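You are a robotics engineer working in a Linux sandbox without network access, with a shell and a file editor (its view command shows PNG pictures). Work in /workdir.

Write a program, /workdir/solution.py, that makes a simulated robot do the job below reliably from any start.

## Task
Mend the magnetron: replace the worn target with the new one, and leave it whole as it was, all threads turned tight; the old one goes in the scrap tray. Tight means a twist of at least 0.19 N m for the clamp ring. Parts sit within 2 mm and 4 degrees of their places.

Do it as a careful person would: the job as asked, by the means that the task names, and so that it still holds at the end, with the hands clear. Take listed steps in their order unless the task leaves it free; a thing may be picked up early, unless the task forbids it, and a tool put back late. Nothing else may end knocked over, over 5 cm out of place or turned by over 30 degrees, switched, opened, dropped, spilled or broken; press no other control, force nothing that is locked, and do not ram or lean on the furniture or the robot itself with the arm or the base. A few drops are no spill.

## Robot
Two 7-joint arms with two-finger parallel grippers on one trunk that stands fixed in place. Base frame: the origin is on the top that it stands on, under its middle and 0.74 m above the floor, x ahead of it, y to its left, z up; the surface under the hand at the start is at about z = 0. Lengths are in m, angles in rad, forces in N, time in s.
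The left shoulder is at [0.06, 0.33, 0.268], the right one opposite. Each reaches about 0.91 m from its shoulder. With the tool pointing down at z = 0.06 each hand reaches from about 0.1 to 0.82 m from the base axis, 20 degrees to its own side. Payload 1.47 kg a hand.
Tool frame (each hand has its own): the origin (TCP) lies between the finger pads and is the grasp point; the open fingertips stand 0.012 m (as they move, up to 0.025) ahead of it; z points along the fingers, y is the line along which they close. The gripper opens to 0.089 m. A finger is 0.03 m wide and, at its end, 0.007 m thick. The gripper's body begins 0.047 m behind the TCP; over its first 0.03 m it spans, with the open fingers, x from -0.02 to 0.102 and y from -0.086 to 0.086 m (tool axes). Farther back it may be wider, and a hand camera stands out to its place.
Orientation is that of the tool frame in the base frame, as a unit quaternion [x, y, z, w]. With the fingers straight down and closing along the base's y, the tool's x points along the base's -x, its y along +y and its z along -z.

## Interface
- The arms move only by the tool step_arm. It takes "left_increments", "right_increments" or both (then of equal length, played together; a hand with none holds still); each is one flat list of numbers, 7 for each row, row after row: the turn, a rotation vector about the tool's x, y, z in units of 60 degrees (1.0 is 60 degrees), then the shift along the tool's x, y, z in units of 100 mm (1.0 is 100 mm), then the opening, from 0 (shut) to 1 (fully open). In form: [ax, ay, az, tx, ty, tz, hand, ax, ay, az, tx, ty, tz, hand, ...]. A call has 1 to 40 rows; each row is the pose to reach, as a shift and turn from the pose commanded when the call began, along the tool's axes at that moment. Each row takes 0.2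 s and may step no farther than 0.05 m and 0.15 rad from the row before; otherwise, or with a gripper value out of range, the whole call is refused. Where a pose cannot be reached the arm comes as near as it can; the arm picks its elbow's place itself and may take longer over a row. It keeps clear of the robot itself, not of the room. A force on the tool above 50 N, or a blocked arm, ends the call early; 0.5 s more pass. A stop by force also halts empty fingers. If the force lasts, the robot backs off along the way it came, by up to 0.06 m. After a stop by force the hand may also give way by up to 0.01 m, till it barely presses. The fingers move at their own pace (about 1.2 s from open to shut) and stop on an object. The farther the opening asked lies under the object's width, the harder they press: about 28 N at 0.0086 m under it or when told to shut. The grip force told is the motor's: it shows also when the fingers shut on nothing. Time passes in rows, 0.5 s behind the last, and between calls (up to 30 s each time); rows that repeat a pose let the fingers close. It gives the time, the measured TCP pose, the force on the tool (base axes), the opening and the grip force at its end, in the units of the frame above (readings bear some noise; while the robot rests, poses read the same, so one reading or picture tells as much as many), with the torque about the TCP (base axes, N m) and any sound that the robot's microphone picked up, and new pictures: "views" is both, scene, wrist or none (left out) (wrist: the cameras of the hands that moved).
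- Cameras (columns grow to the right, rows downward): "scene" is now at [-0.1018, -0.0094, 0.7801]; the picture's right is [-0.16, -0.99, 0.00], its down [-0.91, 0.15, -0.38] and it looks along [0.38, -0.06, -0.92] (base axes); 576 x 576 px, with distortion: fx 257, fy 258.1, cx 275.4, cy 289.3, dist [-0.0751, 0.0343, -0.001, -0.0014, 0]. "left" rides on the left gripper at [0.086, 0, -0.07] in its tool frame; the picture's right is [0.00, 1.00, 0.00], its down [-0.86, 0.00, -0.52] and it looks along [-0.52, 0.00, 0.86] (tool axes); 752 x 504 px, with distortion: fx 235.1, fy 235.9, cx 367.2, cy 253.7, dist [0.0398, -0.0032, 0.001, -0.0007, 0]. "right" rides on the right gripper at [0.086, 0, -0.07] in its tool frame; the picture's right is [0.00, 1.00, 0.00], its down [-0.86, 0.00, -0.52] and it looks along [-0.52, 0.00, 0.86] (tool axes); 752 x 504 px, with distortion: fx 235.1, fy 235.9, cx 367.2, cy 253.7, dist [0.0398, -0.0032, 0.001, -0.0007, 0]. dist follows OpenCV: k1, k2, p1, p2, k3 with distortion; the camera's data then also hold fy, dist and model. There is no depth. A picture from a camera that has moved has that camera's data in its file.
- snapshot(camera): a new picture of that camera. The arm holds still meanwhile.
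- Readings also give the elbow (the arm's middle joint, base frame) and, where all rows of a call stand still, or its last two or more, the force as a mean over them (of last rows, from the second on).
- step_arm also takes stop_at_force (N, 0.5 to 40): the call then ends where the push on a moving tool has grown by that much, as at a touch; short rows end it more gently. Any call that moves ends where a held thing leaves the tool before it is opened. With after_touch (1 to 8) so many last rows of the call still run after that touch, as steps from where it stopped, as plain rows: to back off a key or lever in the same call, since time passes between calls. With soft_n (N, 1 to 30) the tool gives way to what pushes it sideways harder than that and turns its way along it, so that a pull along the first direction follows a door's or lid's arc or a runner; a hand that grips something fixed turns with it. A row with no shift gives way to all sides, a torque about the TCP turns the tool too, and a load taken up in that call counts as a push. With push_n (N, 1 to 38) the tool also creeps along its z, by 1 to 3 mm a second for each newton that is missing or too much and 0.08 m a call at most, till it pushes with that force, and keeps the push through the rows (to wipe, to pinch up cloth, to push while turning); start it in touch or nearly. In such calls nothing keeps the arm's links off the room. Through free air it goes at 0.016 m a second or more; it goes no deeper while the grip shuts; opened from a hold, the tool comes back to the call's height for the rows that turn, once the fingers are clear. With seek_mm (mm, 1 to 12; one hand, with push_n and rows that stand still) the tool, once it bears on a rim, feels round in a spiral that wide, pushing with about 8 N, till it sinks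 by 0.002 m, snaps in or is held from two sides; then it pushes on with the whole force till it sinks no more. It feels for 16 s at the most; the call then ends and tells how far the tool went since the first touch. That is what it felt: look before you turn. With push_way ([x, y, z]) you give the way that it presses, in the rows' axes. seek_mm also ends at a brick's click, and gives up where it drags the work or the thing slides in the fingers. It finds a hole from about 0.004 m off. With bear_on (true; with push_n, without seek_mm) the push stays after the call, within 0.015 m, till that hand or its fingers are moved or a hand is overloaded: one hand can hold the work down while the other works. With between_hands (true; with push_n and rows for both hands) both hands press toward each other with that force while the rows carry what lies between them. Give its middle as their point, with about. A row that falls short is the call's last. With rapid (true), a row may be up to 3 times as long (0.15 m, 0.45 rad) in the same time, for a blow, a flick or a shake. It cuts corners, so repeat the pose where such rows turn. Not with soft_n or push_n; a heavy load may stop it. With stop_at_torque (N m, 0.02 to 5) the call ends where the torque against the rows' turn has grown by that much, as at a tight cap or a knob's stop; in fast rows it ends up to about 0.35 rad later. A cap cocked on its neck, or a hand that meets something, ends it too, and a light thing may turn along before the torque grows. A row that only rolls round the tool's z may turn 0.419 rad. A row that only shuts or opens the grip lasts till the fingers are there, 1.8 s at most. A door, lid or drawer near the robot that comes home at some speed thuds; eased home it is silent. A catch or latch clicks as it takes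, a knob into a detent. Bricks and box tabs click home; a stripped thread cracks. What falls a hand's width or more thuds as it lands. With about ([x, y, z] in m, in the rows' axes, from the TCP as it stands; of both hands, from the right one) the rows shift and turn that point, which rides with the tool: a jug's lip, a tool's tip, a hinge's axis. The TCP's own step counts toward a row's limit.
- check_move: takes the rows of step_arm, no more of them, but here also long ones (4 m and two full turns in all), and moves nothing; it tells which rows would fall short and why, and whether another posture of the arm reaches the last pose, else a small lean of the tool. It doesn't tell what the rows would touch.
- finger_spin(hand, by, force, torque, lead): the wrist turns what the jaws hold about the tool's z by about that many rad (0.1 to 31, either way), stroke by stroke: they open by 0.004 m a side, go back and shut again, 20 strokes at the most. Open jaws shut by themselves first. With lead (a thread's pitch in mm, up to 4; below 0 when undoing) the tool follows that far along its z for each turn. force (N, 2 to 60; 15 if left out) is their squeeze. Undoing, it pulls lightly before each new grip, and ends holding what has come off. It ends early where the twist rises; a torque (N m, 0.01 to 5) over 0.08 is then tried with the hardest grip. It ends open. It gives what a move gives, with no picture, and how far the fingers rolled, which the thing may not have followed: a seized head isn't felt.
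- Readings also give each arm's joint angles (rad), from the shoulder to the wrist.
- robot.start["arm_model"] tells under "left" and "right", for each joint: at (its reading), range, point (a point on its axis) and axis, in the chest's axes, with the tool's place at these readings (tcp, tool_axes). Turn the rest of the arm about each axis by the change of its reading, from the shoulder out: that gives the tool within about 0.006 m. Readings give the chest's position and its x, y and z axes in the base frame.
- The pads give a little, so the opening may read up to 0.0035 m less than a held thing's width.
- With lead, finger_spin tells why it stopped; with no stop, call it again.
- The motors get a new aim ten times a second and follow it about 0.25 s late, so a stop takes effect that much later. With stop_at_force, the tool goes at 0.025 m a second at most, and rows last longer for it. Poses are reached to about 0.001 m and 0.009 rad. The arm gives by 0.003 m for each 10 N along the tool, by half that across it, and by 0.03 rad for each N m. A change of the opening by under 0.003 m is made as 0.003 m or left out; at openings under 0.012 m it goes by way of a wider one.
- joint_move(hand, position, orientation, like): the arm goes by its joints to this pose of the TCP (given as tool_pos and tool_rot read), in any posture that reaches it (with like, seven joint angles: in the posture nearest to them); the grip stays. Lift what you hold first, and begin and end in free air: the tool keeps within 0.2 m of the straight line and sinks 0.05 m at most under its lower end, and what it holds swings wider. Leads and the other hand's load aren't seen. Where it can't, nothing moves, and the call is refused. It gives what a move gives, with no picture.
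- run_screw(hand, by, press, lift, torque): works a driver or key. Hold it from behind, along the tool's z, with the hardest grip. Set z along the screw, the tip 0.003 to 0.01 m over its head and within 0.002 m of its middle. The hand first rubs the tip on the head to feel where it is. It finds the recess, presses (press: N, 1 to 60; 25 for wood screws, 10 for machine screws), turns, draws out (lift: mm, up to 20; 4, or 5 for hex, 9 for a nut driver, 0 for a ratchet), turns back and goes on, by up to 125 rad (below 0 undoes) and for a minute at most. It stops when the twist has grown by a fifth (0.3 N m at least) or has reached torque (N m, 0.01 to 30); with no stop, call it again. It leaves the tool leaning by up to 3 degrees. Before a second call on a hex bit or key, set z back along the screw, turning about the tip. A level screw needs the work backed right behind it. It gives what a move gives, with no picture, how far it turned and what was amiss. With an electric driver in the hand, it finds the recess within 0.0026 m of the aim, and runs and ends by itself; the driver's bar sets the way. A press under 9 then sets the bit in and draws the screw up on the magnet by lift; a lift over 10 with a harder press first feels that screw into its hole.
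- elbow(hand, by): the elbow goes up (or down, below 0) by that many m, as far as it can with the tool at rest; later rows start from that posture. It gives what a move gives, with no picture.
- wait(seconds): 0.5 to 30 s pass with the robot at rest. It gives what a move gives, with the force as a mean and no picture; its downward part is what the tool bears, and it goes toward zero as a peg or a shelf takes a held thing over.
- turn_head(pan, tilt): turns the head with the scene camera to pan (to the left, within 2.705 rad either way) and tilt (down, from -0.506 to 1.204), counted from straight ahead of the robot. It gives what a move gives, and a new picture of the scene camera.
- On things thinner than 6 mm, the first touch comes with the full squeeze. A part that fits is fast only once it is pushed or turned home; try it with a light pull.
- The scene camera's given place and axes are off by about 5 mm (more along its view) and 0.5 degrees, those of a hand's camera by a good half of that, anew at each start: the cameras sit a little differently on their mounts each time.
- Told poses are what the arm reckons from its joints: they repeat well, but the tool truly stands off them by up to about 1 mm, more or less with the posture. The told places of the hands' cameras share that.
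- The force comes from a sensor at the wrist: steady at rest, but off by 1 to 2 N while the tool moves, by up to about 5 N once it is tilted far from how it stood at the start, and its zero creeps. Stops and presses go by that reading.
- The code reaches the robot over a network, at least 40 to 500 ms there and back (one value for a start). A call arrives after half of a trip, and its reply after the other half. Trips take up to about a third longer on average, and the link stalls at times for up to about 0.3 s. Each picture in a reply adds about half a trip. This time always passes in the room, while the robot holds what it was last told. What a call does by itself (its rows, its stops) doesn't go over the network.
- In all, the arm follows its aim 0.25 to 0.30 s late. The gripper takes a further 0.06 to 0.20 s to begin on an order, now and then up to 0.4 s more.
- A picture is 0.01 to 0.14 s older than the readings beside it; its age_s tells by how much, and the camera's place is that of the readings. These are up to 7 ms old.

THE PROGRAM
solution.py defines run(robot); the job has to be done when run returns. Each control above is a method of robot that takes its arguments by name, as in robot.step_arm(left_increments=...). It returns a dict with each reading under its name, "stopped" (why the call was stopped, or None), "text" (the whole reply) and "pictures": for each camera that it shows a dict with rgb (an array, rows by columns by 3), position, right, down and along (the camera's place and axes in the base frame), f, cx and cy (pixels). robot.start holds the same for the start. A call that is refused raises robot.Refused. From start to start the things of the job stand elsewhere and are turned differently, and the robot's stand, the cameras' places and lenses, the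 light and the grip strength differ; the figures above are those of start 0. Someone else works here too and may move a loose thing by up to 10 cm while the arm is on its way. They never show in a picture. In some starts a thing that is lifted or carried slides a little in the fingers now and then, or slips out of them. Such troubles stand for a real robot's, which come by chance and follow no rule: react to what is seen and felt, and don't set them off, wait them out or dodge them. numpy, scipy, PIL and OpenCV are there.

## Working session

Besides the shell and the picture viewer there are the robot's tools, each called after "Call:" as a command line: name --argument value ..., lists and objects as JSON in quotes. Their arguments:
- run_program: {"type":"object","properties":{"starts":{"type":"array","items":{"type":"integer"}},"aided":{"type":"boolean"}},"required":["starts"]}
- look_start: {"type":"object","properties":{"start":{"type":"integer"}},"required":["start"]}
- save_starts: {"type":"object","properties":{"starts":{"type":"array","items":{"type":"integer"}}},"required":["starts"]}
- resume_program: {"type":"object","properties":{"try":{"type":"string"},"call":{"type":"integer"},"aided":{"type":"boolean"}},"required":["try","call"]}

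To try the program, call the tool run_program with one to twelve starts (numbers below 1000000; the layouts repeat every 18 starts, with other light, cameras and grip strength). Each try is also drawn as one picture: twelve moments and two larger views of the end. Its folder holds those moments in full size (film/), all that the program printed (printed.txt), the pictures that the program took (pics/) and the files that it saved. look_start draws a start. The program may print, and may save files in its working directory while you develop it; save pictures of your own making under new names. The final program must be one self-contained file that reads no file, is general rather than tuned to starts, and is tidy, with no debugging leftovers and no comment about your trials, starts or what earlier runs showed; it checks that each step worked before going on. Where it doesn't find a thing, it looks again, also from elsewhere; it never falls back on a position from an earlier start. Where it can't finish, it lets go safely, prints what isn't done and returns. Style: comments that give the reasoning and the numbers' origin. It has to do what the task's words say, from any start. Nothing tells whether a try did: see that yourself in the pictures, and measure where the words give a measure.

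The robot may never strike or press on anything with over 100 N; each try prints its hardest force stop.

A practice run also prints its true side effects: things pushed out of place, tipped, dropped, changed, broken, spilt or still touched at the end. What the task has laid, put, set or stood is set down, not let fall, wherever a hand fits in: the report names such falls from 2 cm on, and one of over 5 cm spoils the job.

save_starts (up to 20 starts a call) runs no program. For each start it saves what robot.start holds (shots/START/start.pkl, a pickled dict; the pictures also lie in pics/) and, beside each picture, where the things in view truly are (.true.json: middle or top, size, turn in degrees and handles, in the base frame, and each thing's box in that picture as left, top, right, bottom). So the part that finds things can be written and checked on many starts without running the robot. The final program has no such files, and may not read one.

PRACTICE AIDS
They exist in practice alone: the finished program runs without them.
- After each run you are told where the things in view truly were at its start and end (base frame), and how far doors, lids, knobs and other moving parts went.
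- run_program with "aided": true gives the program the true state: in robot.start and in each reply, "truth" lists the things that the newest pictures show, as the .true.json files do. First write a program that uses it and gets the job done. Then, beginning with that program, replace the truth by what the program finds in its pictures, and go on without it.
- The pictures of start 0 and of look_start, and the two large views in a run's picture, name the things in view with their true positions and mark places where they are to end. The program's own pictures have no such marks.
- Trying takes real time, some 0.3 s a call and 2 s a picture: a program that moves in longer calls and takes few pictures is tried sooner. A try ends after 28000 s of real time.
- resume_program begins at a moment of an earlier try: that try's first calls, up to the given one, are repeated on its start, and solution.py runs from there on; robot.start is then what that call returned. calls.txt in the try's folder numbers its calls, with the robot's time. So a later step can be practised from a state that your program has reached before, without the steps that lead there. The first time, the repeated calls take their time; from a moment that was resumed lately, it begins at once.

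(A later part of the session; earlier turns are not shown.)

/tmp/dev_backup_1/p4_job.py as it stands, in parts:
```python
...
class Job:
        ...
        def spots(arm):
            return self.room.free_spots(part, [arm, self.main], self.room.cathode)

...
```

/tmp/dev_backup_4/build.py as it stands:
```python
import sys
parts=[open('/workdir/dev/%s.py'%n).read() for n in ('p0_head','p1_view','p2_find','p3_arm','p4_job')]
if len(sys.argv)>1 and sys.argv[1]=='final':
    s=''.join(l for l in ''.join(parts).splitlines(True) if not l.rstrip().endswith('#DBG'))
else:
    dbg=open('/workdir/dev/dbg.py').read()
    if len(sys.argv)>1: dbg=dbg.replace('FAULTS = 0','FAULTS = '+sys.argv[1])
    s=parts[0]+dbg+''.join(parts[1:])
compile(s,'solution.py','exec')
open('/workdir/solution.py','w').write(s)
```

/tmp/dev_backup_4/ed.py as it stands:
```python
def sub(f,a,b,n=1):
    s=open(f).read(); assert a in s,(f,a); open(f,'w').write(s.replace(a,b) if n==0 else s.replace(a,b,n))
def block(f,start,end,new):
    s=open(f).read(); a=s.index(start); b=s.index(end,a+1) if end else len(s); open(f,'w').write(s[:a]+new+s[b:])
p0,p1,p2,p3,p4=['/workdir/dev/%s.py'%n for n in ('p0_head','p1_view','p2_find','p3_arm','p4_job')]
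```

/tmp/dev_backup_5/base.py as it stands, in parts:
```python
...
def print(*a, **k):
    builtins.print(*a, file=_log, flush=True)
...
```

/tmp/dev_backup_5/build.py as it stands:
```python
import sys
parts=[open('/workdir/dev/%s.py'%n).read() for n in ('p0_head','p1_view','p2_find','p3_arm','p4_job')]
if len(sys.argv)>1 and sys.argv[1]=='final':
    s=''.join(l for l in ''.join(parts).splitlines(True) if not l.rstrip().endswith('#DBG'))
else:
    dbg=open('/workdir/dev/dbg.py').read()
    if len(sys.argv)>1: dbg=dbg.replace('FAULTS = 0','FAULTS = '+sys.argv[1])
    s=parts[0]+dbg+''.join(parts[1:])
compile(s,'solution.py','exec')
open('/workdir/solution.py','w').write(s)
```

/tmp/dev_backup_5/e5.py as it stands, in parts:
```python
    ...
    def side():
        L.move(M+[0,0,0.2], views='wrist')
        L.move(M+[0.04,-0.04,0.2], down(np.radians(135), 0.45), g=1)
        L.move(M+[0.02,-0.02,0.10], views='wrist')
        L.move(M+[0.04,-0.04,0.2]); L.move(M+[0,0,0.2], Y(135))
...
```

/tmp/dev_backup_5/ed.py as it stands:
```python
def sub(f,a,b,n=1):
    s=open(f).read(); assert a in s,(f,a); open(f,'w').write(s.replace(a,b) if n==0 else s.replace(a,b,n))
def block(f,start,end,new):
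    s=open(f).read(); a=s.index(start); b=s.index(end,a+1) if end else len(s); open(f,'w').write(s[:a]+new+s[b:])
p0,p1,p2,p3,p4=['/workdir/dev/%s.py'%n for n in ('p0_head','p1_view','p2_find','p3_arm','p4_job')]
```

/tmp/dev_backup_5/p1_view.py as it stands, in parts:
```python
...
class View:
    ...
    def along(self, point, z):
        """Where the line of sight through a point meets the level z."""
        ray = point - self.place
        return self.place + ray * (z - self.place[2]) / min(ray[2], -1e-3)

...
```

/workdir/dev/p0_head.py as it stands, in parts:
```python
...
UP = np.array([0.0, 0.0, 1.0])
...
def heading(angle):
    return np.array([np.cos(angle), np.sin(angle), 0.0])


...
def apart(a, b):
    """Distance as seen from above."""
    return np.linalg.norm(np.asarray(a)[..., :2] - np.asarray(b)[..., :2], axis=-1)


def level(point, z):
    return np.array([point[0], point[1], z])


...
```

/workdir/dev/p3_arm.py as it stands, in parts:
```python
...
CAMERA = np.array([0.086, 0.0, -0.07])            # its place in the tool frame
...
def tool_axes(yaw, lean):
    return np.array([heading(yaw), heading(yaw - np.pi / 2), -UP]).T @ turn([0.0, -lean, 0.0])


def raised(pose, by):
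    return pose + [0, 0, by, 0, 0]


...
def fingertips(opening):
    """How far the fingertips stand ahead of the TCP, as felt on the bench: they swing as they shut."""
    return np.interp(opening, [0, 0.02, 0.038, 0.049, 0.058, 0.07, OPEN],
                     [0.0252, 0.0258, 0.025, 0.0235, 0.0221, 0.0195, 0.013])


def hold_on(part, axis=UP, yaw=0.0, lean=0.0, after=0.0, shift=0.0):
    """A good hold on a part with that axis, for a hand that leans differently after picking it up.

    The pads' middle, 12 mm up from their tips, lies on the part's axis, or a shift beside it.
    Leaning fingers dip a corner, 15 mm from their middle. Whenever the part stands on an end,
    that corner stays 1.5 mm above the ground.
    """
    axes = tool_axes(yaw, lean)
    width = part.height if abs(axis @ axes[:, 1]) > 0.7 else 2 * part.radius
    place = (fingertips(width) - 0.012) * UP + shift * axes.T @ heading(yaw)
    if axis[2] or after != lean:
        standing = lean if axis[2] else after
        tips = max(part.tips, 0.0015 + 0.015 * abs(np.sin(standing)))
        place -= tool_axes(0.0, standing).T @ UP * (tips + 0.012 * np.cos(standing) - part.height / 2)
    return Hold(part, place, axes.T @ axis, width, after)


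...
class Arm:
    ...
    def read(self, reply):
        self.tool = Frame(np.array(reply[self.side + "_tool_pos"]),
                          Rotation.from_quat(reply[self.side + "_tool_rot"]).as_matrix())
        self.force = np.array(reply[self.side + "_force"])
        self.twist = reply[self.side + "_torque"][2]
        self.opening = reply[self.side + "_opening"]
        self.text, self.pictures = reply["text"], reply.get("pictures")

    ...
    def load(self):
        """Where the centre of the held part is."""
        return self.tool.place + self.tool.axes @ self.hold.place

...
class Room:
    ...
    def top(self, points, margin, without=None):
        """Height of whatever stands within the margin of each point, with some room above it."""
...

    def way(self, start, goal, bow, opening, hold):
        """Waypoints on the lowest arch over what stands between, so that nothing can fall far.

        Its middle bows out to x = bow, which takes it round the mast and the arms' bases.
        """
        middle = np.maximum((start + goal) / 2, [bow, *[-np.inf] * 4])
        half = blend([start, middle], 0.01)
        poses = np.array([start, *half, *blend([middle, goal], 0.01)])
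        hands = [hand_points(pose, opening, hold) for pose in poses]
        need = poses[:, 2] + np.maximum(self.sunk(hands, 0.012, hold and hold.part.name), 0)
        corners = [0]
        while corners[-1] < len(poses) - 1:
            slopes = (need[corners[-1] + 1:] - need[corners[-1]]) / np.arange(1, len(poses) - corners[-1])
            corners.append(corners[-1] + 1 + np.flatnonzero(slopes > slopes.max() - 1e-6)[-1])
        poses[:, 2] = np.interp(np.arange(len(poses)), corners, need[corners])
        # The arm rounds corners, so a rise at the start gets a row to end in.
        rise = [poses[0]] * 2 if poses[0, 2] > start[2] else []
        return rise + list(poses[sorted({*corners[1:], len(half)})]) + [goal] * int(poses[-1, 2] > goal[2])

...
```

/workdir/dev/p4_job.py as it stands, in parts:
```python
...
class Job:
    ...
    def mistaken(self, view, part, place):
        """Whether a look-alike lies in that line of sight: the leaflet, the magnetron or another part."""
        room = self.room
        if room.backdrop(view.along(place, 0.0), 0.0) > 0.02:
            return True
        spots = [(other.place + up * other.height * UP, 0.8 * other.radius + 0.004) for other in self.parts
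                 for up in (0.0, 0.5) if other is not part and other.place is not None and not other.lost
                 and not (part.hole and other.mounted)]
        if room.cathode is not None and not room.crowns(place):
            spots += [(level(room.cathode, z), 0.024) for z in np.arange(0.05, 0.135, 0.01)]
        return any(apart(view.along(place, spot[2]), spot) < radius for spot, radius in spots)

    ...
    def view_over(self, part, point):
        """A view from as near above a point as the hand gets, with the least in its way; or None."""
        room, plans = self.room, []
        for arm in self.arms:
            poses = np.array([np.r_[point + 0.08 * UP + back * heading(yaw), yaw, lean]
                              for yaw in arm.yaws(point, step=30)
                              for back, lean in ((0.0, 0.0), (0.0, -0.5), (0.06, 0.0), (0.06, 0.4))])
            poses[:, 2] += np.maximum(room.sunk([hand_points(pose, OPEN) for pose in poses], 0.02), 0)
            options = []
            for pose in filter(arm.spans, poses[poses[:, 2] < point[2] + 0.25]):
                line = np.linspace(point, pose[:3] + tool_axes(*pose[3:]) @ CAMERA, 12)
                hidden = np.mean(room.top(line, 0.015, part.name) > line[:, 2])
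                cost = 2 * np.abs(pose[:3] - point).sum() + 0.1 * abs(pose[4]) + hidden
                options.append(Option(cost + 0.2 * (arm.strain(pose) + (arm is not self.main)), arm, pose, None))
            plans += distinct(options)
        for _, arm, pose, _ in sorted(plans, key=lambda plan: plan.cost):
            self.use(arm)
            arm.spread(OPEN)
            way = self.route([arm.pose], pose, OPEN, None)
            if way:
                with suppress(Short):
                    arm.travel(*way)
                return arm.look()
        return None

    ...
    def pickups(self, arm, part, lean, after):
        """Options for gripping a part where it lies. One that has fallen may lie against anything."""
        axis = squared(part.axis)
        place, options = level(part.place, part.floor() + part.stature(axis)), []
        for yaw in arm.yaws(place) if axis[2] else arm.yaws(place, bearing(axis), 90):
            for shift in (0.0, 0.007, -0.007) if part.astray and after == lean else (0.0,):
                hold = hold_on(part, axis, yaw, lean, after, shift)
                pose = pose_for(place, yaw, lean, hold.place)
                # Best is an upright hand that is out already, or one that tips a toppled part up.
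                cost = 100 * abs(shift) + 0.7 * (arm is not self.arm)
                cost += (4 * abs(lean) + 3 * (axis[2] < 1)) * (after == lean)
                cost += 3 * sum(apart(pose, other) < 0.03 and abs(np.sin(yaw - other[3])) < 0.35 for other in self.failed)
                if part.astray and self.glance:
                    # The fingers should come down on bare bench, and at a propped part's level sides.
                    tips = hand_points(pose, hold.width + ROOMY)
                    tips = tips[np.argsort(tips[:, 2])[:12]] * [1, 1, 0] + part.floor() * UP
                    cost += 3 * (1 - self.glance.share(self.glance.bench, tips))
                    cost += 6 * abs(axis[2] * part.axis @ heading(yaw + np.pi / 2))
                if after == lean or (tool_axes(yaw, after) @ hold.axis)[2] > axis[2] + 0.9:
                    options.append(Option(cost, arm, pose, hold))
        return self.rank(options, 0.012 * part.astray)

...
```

View /tmp/a.png

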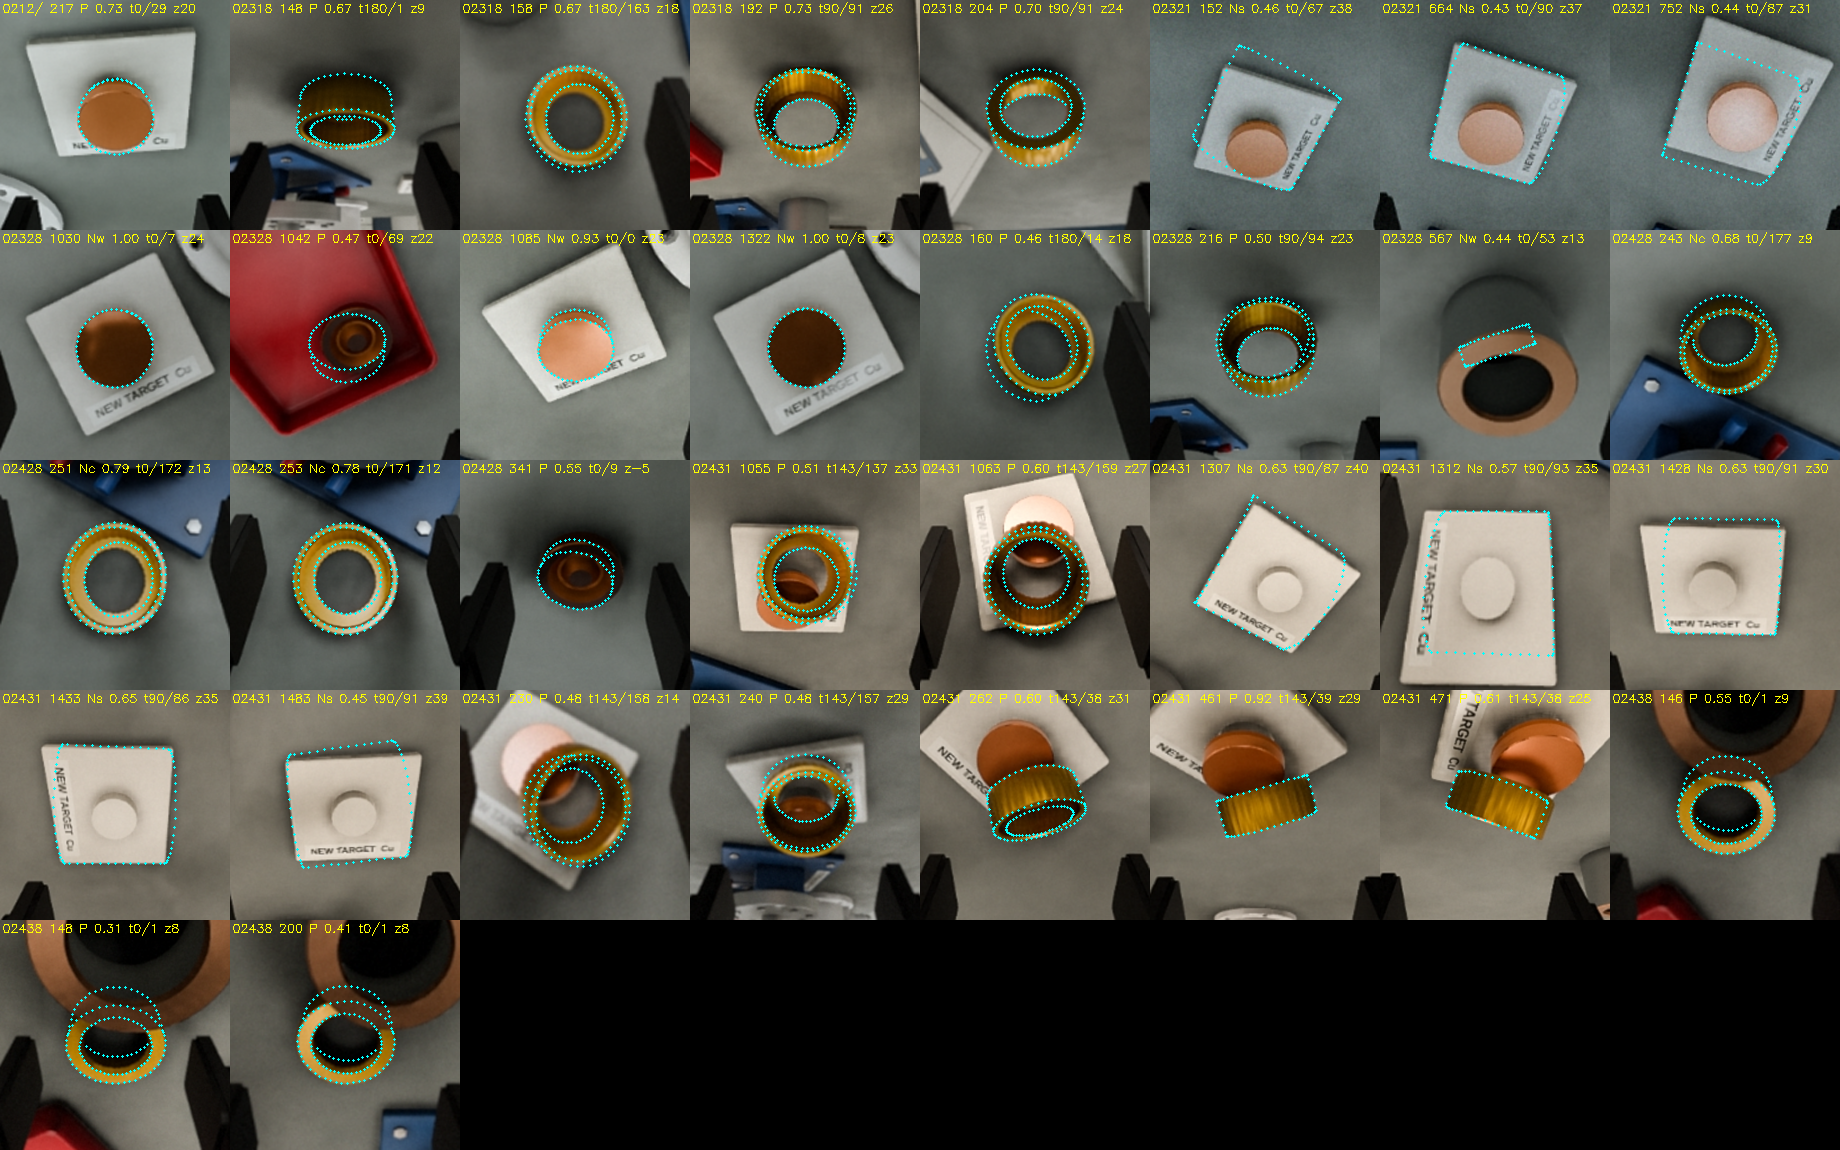

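```bash
cd /workdir; python3 - <<'E'
import pickle,numpy as np
R=pickle.load(open('/tmp/eval.pkl','rb'))
for n in ('worn target','shield'):
    print(n,[(r['f'][5:16],round(r['score'],2),(np.array(r['fit'][1])*1000).round().tolist()) for r in sorted([r for r in R if r['part']==n and not r['there'] and r['far'] and r['score']<0.9],key=lambda r:-r['score'])[:24]])
E
cat > /tmp/e.py <<'E'
exec(open('/workdir/dev/ed.py').read())
sub(p4,'''        """Whether a look-alike lies in that line of sight: the leaflet, the magnetron or another part."""''','''        """Whether a look-alike lies in that line of sight: the leaflet, the magnetron or another part.

        Seen from above, the rest's square plate also passes for a shield on its side.
        """''')
sub(p4,'''        return any(apart(view.along(place, spot[2]), spot)''','''        if room.rest is not None and part.grey:
            spots.append((level(room.rest, 0.005), 0.024))
        return any(apart(view.along(place, spot[2]), spot)''')
sub(p3,'''    def way(self, start''','''    def hidden(self, place, pose, without):
        """The share of the hand camera's line of sight to a place that runs through other things."""
        line = np.linspace(place, pose[:3] + tool_axes(*pose[3:]) @ CAMERA, 12)
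        return np.mean(self.top(line, 0.012, without) > line[:, 2])

    def way(self, start''')
sub(p4,'''                line = np.linspace(point, pose[:3] + tool_axes(*pose[3:]) @ CAMERA, 12)
                hidden = np.mean(room.top(line, 0.015, part.name) > line[:, 2])
                cost = 2 * np.abs(pose[:3] - point).sum() + 0.1 * abs(pose[4]) + hidden
''','''                cost = 2 * np.abs(pose[:3] - point).sum() + 0.1 * abs(pose[4]) + room.hidden(point, pose, part.name)
''')
sub(p4,'''                    cost += 6 * abs(axis[2] * part.axis @ heading(yaw + np.pi / 2))
''','''                    cost += 6 * abs(axis[2] * part.axis @ heading(yaw + np.pi / 2))
                    cost += 5 * self.room.hidden(place, raised(pose, 0.04), part.name)
''')
sub(p3,'''    The pads' middle, 12 mm up from their tips, lies on the part's axis, or a shift beside it.
''','''    The pads' middle, 12 mm up from their tips, lies on the part's axis, or a shift beside it. The
    ends of a lying part are open, so they are pinched 8 mm under its top instead.
''')
sub(p3,'''    width = part.height if abs(axis @ axes[:, 1]) > 0.7 else 2 * part.radius
    place = (fingertips(width) - 0.012) * UP + shift * axes.T @ heading(yaw)
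''','''    width, drop = (part.height, part.radius - 0.008) if abs(axis @ axes[:, 1]) > 0.7 else (2 * part.radius, 0.0)
    place = (fingertips(width) - 0.012) * UP + axes.T @ (shift * heading(yaw) - drop * UP)
''')
E
python3 /tmp/e.py; python3 dev/build.py; python3 dev/lint.py
```

```text
worn target [('023_start28', 0.44, [297.0, -120.0, 13.0]), ('023_start28', 0.41, [298.0, -119.0, 15.0]), ('023_start28', 0.39, [297.0, -117.0, 12.0]), ('023_start28', 0.39, [300.0, -114.0, 17.0]), ('023_start28', 0.38, [294.0, -114.0, 16.0]), ('023_start28', 0.37, [300.0, -120.0, 20.0]), ('023_start28', 0.36, [295.0, -122.0, 13.0]), ('023_start28', 0.33, [298.0, -112.0, 15.0]), ('023_start28', 0.33, [301.0, -112.0, 19.0]), ('023_start28', 0.32, [300.0, -112.0, 19.0]), ('023_start28', 0.32, [305.0, -112.0, 26.0]), ('023_start28', 0.31, [300.0, -113.0, 18.0]), ('023_start28', 0.25, [223.0, 259.0, 17.0]), ('023_start28', 0.23, [230.0, 276.0, 44.0]), ('023_start28', 0.22, [226.0, 272.0, 34.0]), ('023_start28', 0.21, [225.0, 262.0, 23.0]), ('023_start28', 0.05, [428.0, -281.0, 42.0]), ('023_start25', 0.0, [233.0, -116.0, -6.0]), ('023_start28', 0.0, [247.0, 87.0, 22.0]), ('023_start28', 0.0, [243.0, 64.0, 21.0]), ('023_start28', 0.0, [426.0, -357.0, 19.0]), ('023_start28', 0.0, [56.0, 95.0, 19.0]), ('023_start28', 0.0, [245.0, 87.0, 22.0]), ('023_start28', 0.0, [246.0, 67.0, 22.0])]
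shield [('024_start31', 0.65, [153.0, 49.0, 35.0]), ('024_start31', 0.63, [161.0, 55.0, 40.0]), ('024_start31', 0.63, [179.0, 33.0, 30.0]), ('024_start31', 0.63, [161.0, 56.0, 40.0]), ('024_start31', 0.62, [161.0, 56.0, 40.0]), ('024_start31', 0.61, [161.0, 34.0, 47.0]), ('024_start31', 0.59, [162.0, 35.0, 43.0]), ('024_start31', 0.57, [162.0, 37.0, 35.0]), ('023_start21', 0.48, [221.0, -15.0, 34.0]), ('024_start31', 0.47, [185.0, 37.0, 39.0]), ('023_start21', 0.46, [223.0, -20.0, 38.0]), ('024_start31', 0.45, [175.0, 47.0, 39.0]), ('023_start21', 0.44, [219.0, -15.0, 33.0]), ('023_start21', 0.44, [220.0, 12.0, 31.0]), ('023_start21', 0.44, [223.0, -19.0, 38.0]), ('023_start21', 0.43, [216.0, -7.0, 37.0]), ('024_start31', 0.43, [180.0, 47.0, 36.0]), ('023_start21', 0.43, [222.0, -2.0, 27.0]), ('023_start21', 0.42, [223.0, -20.0, 37.0]), ('023_start30', 0.42, [279.0, -372.0, 42.0]), ('023_start21', 0.41, [221.0, -16.0, 35.0]), ('023_start21', 0.39, [345.0, 306.0, 24.0]), ('023_start21', 0.39, [220.0, 13.0, 31.0]), ('023_start21', 0.39, [221.0, -2.0, 46.0])]
undefined []
unused []
self? []
long [149, 151, 158, 175, 178, 179, 415, 444, 502, 517, 518, 767, 838, 931, 935, 950, 951, 1009, 1018, 1096, 1107, 1123, 1143, 1150, 1156, 1170, 1178, 1238, 1451]
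```

```bash
cd /workdir && ls && ls dev && wc -l dev/p*.py && cat dev/p0_head.py
```

```text
dev
pics
runs
shots
solution.py
start0
base.py
brief.sh
build.py
crops.py
dbg.py
e1.py
e10.py
e2.py
e3.py
e4.py
e5.py
e6.py
e7.py
e8.py
e9.py
ed.py
exp_drop.py
exp_geo.py
kin0.py
lint.py
mont.py
off.py
p0_head.py
p1_view.py
p2_find.py
p3_arm.py
p4_job.py
sum.sh
t_cover.py
t_eval.py
t_evalshow.py
t_fail.py
t_lib.py
t_survey.py
v1
v2
  134 dev/p0_head.py
   81 dev/p1_view.py
  184 dev/p2_find.py
  374 dev/p3_arm.py
  765 dev/p4_job.py
 1538 total
"""Replaces the worn sputter target of a magnetron.

The leaflet on the bench gives the build: a target lies in the cathode's pocket, a clamp ring is
screwed over it, and a ground shield is pushed on till it clicks. So the shield is pulled off, the
ring unscrewed, the targets swapped, and all is put back in reverse.

The arm farther from the magnetron does the fine work, as it has room to turn its wrist there. The
other arm stays turned away and comes out only for places that the first can't reach. The next step
is always chosen from the state of the parts, so one that slips or is moved is searched for, set
upright on the bench and used again.

Lengths are in m, angles in rad, forces in N, all in the base frame.
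"""
from collections import Counter, namedtuple
from contextlib import suppress
from dataclasses import dataclass, field, replace
from functools import lru_cache
from itertools import islice

import cv2
import numpy as np
from scipy.optimize import least_squares
from scipy.spatial.transform import Rotation

UP = np.array([0.0, 0.0, 1.0])
COPPER, BRASS = (7, 39), (31, 62)   # hues in degrees; the tray's red lies at 0
Frame = namedtuple("Frame", "place axes")


class Trouble(Exception):
    """A step didn't work."""


class Short(Trouble):
    """The arm came as near to a pose as it could."""


class Lost(Trouble):
    """The part is not in the fingers, or not where it was thought to be."""

    def __init__(self, part, how):
        super().__init__("the %s %s" % (part.name, how))
        self.part = part


@dataclass(eq=False)
class Part:
    """One of the four round parts."""
    name: str
    radius: float
    hole: float       # radius of the opening in its top; 0 for a disc
    bore: float       # radius of the opening in its underside
    height: float
    tips: float       # how far above its underside the fingertips end when they grip it
    seat: float       # height of its centre on the magnetron
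    hues: tuple       # of its top
    sure: float       # score that the part beats in a close view, and other things don't
    grey: bool = False          # all but its top is bare steel
    mounted: bool = True        # it is on the magnetron's axis
    home: bool = False          # it is as the job has to leave it
    lost: bool = False          # it has to be searched for
    astray: bool = False        # it has to be set upright on the bench
    place: np.ndarray = None    # its centre
    axis: np.ndarray = None     # the way its top faces
    misses: list = field(default_factory=list)   # places from which it has gone missing

    def stature(self, axis):
        """Height of its centre over the ground that it rests on with that axis."""
        return self.radius * np.hypot(*axis[:2]) + self.height / 2 * abs(axis[2])

    def floor(self):
        """Height of its lowest point."""
        return self.place[2] - self.stature(self.axis)


def make_parts():
    """Sizes and colours as measured on the parts; radii are taken inside of the bevels, where edges show.

    The pocket is 2 mm deep, so the fingertips stay 3 mm above a target's underside.
    """
    return (Part("shield", 0.029, 0.019, 0.0268, 0.050, 0.020, 0.110, COPPER, 0.5, grey=True, home=True),
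            Part("clamp ring", 0.0239, 0.0175, 0.0218, 0.018, 0.003, 0.121, BRASS, 0.33, home=True),
            Part("worn target", 0.0187, 0.0, 0.0, 0.010, 0.003, 0.123, COPPER, 0.55),
            Part("new target", 0.0187, 0.0, 0.0, 0.010, 0.003, 0.123, COPPER, 0.55, mounted=False))


def unit(vectors):
    return vectors / np.linalg.norm(vectors, axis=-1, keepdims=True)


def turn(vector):
    return cv2.Rodrigues(np.asarray(vector, float))[0]


def heading(angle):
    return np.array([np.cos(angle), np.sin(angle), 0.0])


def bearing(vector):
    return np.arctan2(vector[1], vector[0])


def apart(a, b):
    """Distance as seen from above."""
    return np.linalg.norm(np.asarray(a)[..., :2] - np.asarray(b)[..., :2], axis=-1)


def level(point, z):
    return np.array([point[0], point[1], z])


def squared(axis):
    """The nearest axis of a part that stands on an end or lies on its side."""
    return unit(level(axis, 0.0)) if abs(axis[2]) < 0.7 else np.sign(axis[2]) * UP


def circle(count):
    angles = np.linspace(0, 2 * np.pi, count, endpoint=False)
    return np.c_[np.cos(angles), np.sin(angles), np.zeros(count)]


def spokes(axis, count):
    """Directions all round an axis. They start from a skew line, which no axis follows exactly."""
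    first = unit(np.cross([0.6, 0.64, 0.48], axis))
    return circle(count) @ [first, np.cross(axis, first), axis]


def square(half, step):
    """A level grid of offsets, as rows by columns by 3."""
    ticks = np.arange(-round(half / step), round(half / step) + 1) * step
    x, y = np.meshgrid(ticks, ticks, indexing="ij")
    return np.stack([x, y, 0 * x], -1)
```

```bash
cd /workdir && cat dev/p1_view.py dev/p2_find.py
```

```text
# ---------------------------------------------------------------- seeing

def told_camera(picture):
    return Frame(np.array(picture["position"], float),
                 np.array([picture["right"], picture["down"], picture["along"]], float).T)


class View:
    """One picture with its camera: maps between pixels and the base frame."""

    def __init__(self, picture, camera=None, before=None):
        self.place, self.axes = camera or told_camera(picture)
        self.lens = np.array([[picture["f"], 0, picture["cx"]],
                              [0, picture.get("fy", picture["f"]), picture["cy"]], [0, 0, 1.0]])
        self.dist = np.array(picture.get("dist", np.zeros(5)), float)
        # Bench, wall and floor are all grey, so the median colour is the camera's cast.
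        rgb = cv2.GaussianBlur(np.asarray(picture["rgb"], np.float32) / 255, (0, 0), 0.7)
        lit = rgb[(rgb.min(2) > 0.2) & (rgb.max(2) < 0.95) & (rgb.min(2) > 0.7 * rgb.max(2))]
        if len(lit):
            rgb = rgb / np.median(lit / lit[:, 1:2], axis=0).astype(np.float32)
        self.lab = cv2.cvtColor(np.clip(rgb, 0, 1), cv2.COLOR_RGB2Lab)
        self.hue, self.colour, value = cv2.split(cv2.cvtColor(rgb, cv2.COLOR_RGB2HSV))
        # Edges as doubled angles, so that steps of either sign add up. Their length nears 1 where
        # they stand out of the picture's grain.
        dx, dy = (cv2.Sobel(self.lab, -1, *order, scale=1 / 8) for order in ((1, 0), (0, 1)))
        slopes = np.dstack([term.sum(2) for term in (dx * dx - dy * dy, 2 * dx * dy, dx * dx + dy * dy)])
        slopes = cv2.GaussianBlur(slopes, (0, 0), 1.0)
        self.edges = slopes[..., :2] / (slopes[..., 2:] + 2 + 3 * np.median(slopes[..., 2]))
        # Brightness is counted against the bench, the commonest grey in front of the robot.
        patch = square(0.2, 0.01) * [0.6, 2.0, 0] + [0.24, 0.0, 0.0]
        seen = self.sample(np.dstack([value, self.colour]), patch).reshape(-1, 2)
        greys = seen[(seen[:, 1] < 0.15) & (seen[:, 0] > 0.15), 0]
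        self.light = value / (np.percentile(greys, 40) if len(greys) > 30 else np.median(value))
        # Masks: bare steel; bare bench, shaded or lit; what differs from an earlier view from the
        # same place, or else from bare bench.
        self.steel = np.float32(self.colour < 0.3)
        self.bench = np.float32((self.colour < 0.2) & (self.light > 0.45) & (self.light < 1.35))
        self.changed = np.float32(np.abs(self.light - before.light) > 0.2) if before else 1 - self.bench

    def pixels(self, points):
        """Pixels of base-frame points; what lies behind the lens falls far off the picture."""
        local = (np.asarray(points) - self.place) @ self.axes
        depth = np.maximum(local[..., 2], 1e-3)
        x, y = np.clip(local[..., 0] / depth, -2, 2), np.clip(local[..., 1] / depth, -2, 2)
        k1, k2, p1, p2, k3 = self.dist
        r2 = x * x + y * y
        gain = 1 + r2 * (k1 + r2 * (k2 + r2 * k3))
        u = x * gain + 2 * p1 * x * y + p2 * (r2 + 2 * x * x)
        v = y * gain + p1 * (r2 + 2 * y * y) + 2 * p2 * x * y
        uv = np.stack([u, v], -1) * self.lens.diagonal()[:2] + self.lens[:2, 2]
        return np.where(local[..., 2:] > 1e-3, uv, -1e4)

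    def along(self, point, z):
        """Where the line of sight through a point meets the level z."""
        ray = point - self.place
        return self.place + ray * (z - self.place[2]) / min(ray[2], -1e-3)

    def sample(self, image, points):
        """Values of an image of this view at base-frame points; NaN outside of it."""
        uv = self.pixels(points)
        flat = uv.reshape(-1, 2).astype(np.float32)
        grid = np.resize(flat, (-(-len(flat) // 1024), 1024, 2))
        values = cv2.remap(image, grid, None, cv2.INTER_LINEAR, borderValue=(np.nan,) * 4)
        return values.reshape((-1,) + image.shape[2:])[:len(flat)].reshape(uv.shape[:-1] + image.shape[2:])

    def share(self, mask, points):
        """How much of each set of points a mask covers."""
        return np.nan_to_num(self.sample(mask, points)).mean(-1)

    @lru_cache(8)
    def tint(self, part):
        """Mask of the pixels in the colour of the part's top. Mirroring a lamp, it pales and reddens."""
        lowest = part.hues[0] - np.interp(self.light, [1.4, 1.8], [0, 30])
        return np.float32(((self.hue - lowest) % 360 <= part.hues[1] - lowest)
                          & (self.colour > np.interp(self.light, [0.7, 1.5], [0.22, 0.05])))

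    def grain(self, points):
        """The width of a pixel at those points."""
        return np.linalg.norm(points - self.place, axis=-1) / self.lens[0, 0]


def best_box(view, image, middle, reach, z, angles, kernel):
    """Slides and turns a kernel (cells of 4 mm) over the picture, flattened onto the level z."""
    best = (-np.inf, None, None)
    for angle in angles:
        cells = level(middle, z) + square(reach, 0.004) @ turn(angle * UP).T
        flat = np.nan_to_num(view.sample(image, cells))
        score = cv2.filter2D(flat, -1, kernel, borderType=cv2.BORDER_CONSTANT)
        at = np.unravel_index(np.argmax(score), score.shape)
        if score[at] > best[0]:
            best = (float(score[at]), level(cells[at], 0.0), angle)
    return best


def see_tray(view, near, reach):
    """Score, middle and heading of the red 100 x 130 mm tray. What hides it counts as neither."""
    red = ((view.hue > 335) | (view.hue < 9)) & (view.colour > 0.45)
    return best_box(view, np.float32(red) - view.bench, near, reach + 0.08, 0.016,
                    np.radians(np.arange(-90, 90, 10)), np.full((25, 33), 1 / (25 * 33), np.float32))


def see_leaflet(view):
    """Score, middle and heading of the leaflet's foot: 420 mm of white with bench before it.

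    Bench beside its ends tells it from the foot of the wall.
    """
    kernel = np.zeros((13, 125), np.float32)
    kernel[7:10, 10:-10] = 1 / (3 * 105)
    kernel[:5, 10:-10] = -1 / (5 * 105)
    kernel[5:9, :7] = kernel[5:9, -7:] = -0.5 / (4 * 14)
    white = np.float32((view.light > 1.35) & (view.colour < 0.3))
    return best_box(view, white - view.bench, [0.3, 0.0], 0.64, 0.0,
                    np.radians(np.arange(-44, 45, 2)), kernel / 2.5)


Fit = namedtuple("Fit", "score place axis")   # a score of 1 is a perfect fit


def stances(part, count, propped=False):
    """The ways in which a part's axis can point: on an end, on its side, or propped up in between."""
    tilts = [(0.35, 6), (0.75, 12), (1.15, 16)] if propped else []
    ends = [UP] + [UP * np.cos(tilt) + way * np.sin(tilt) for tilt, ways in tilts for way in circle(ways)]
    if not part.hole:
        return ends + list(circle(count)[:count // 2])
    return ends + [-axis for axis in ends] + list(circle(count))


def outline(part, axis, eye, count, whole=True):
    """The part's visible edges, or just those of its near end, as points and tangents.

    The eye and the points count from its centre.
    """
    ways, facing = spokes(axis, count), axis @ eye
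    front = axis * np.sign(facing) * part.height / 2
    mouth, throat = (part.hole, part.bore) if facing > 0 else (part.bore, part.hole)
    side = ways @ eye > part.radius
    face = np.full(count, abs(facing) > part.height / 2 + 0.08 * np.linalg.norm(eye))
    rims = [(front + part.radius * ways, side | face), (front + mouth * ways, face & (mouth > 0))]
    if whole:
        # The far end shows along the outside, and its opening through the near one.
        far = -front + throat * ways
        crossing = far + (eye - far) * part.height / (abs(facing) + part.height / 2)
        through = np.linalg.norm(crossing - front, axis=1) < mouth - 0.002
        rims += [(-front + part.radius * ways, side), (far, through & face)]
    points = [rim[seen] for rim, seen in rims]
    tangents = [np.cross(axis, ways[seen]) for _, seen in rims]
    flat = eye - axis * facing
    lines = int(count * part.height * np.linalg.norm(flat) / (2 * np.pi * part.radius * np.linalg.norm(eye)))
    if whole and lines and side.any():
        # The two straight edges lie where the line of sight grazes the side.
        k = part.radius / np.linalg.norm(flat)
        for sign in (-1, 1):
            way = k * unit(flat) + sign * np.sqrt(1 - k * k) * np.cross(axis, unit(flat))
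            points.append(np.outer((2 * np.arange(lines) + 1) / lines - 1, front) + part.radius * way)
            tangents.append(np.tile(axis, (lines, 1)))
    return np.vstack(points), np.vstack(tangents)


def colour_share(view, part, axis, places):
    """How much of the part's visible end and side has the right colour, at each of some near places.

    The end counts double, as the side is often in shade.
    """
    eye, ways = unit(view.place - places.mean(0)), spokes(axis, 16)
    top = axis @ eye > 0
    mouth = (part.hole if top else part.bore) or 0.3 * part.radius
    end = axis * np.sign(axis @ eye) * part.height / 2 + ways * (mouth + part.radius) / 2
    body = view.steel if part.grey else view.tint(part)
    right = [view.sample(view.tint(part) if top else body, places[:, None] + end),
             view.sample(body, places[:, None] + ways * part.radius)]
    areas = np.r_[np.full(16, (part.radius ** 2 - mouth ** 2) * abs(axis @ eye)),
                  np.maximum(ways @ eye, 0) * part.height * part.radius]
    return np.nan_to_num(np.hstack(right)) @ areas / areas.sum()


def match(view, part, near, reach, axes, floors):
    """Slides the part over the picture, resting on each floor with each axis. Best matches first.

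    The score is how well its outline lies along edges, times its share of the right colour.
    """
    def best_place(axis, floor):
        middle = view.along(near, floor + part.stature(axis))
        places = middle + square(reach, max(1.5 * view.grain(middle), reach / 12)).reshape(-1, 3)
        points, tangents = outline(part, axis, view.place - middle, 32)
        u, v = unit(view.pixels(middle + points + 1e-4 * tangents) - view.pixels(middle + points) + 1e-9).T
        edges = np.nan_to_num(view.sample(view.edges, places[:, None] + points))
        scores = (edges * np.c_[v * v - u * u, -2 * u * v]).sum(2).mean(1)
        scores *= colour_share(view, part, axis, places)
        return Fit(float(scores.max()), places[np.argmax(scores)], axis)

    # No part lies level with the camera.
    floors = np.unique(np.minimum(floors, view.place[2] - 0.025 - part.radius))
    found = [max((best_place(axis, floor) for floor in floors), key=lambda fit: fit.score) for axis in axes]
    return sorted(found, key=lambda fit: -fit.score)


def candidates(view, part, tiles, axes):
    """The best match on each 40 mm tile that shows a sign of the part: its colour, or else a change."""
    def weighed(fit):
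        # The robot is grey, too, but unlike the shield it doesn't have bench all round it.
        around = fit.place + 0.048 * spokes(unit(view.place - fit.place), 32)
        alone = view.share(view.bench, around) if part.grey and fit.place[2] < 0.05 else 1.0
        covered = view.share(signs, fit.place + square(part.radius, 0.002).reshape(-1, 3))
        return fit._replace(score=fit.score * alone * min(4 * covered, 1))

    signs = np.maximum(view.tint(part), view.changed * part.grey)
    middles = tiles + UP * part.height / 2
    shown = view.share(signs, middles[:, None] + square(0.036, 0.003).reshape(-1, 3)) > 0.04
    return [weighed(match(view, part, middle, 0.02, axes, [middle[2] - part.height / 2])[0])
            for middle in middles[shown]]


def right_end(view, part, place, axis):
    """How well the end in view agrees: a ring's top is one flat face, its underside a thin rim."""
    facing = axis @ unit(view.place - place)
    if not part.hole or abs(facing) < 0.5:
        return 1.0
    end, ways = place + np.sign(facing) * axis * part.height / 2, spokes(axis, 32)
    across = [view.sample(view.lab, end + ways * radius)
              for radius in np.linspace(part.hole + 0.0022, part.bore + 0.0008, 4)]
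    # Across the face the colour changes by about 5 Lab units, across the rim by 30.
    flat = np.linalg.norm(np.ptp(np.nan_to_num(across), axis=0), axis=1) < 14
    return np.mean(flat == (facing > 0))


def refine(view, part, start, whole=True):
    """Fits the part to the edges within ever fewer pixels of its outline. Its size gives the distance."""
    _, place, axis = start
    for window in (4.0, 3.0, 2.5, 2.0, 1.5):
        points, tangents = outline(part, axis, view.place - place, 72, whole)
        across = unit(np.cross(tangents, view.place - place - points))
        grain = view.grain(place + points)[:, None]
        offsets = np.arange(-window, window + 0.01, 0.25)
        profile = view.sample(view.lab, place + points[:, None] + (across * grain)[:, None] * offsets[:, None])
        edge = np.linalg.norm(np.nan_to_num(profile[:, 4:] - profile[:, :-4]), axis=-1)
        before, peak, after = edge[:, :-2], edge[:, 1:-1], edge[:, 2:]
        shifts = offsets[3:-3] + 0.125 * (before - after) / np.minimum(before - 2 * peak + after, -1e-6)
        crest = (peak > 1.5) & (peak >= before) & (peak >= after)
        worth = crest * np.sqrt(peak) / (1 + (shifts / window) ** 2)
        shifts, good = shifts[np.arange(len(points)), np.argmax(worth, axis=1)], crest.any(1)
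        moves = np.c_[across, np.cross(points, across)] / grain

        def residuals(x):
            # Edges scatter by 0.4 pixels. Weak pulls to the start steady what they leave open.
            return np.r_[(moves @ x - shifts)[good] / 0.4, (place + x[:3] - start.place) / 0.02, x[3:] / 0.1]

        x = least_squares(residuals, np.zeros(6), loss="cauchy", x_scale=0.01).x
        place, axis = place + x[:3], turn(x[3:]) @ axis
    score = np.mean(good & (np.abs(moves @ x - shifts) < 0.8))
    return Fit(float(score * colour_share(view, part, axis, place[None])[0]), place, axis)


def identify(view, part, axes, floors):
    """The best fit within 20 mm of the part's place, out of those axes and floors.

    A propped disc can look like a flat one, so square stances and the expected one are favoured.
    """
    def belief(fit):
        tilt = np.linalg.norm(np.cross(fit.axis, squared(fit.axis)))
        favour = (1 - 0.4 * tilt) * (1.1 if fit.axis @ part.axis > 0.9 else 1.0)
        return fit.score * right_end(view, part, fit.place, fit.axis) * favour

    return max((refine(view, part, fit) for fit in match(view, part, part.place, 0.02, axes, floors)[:6]), key=belief)
```

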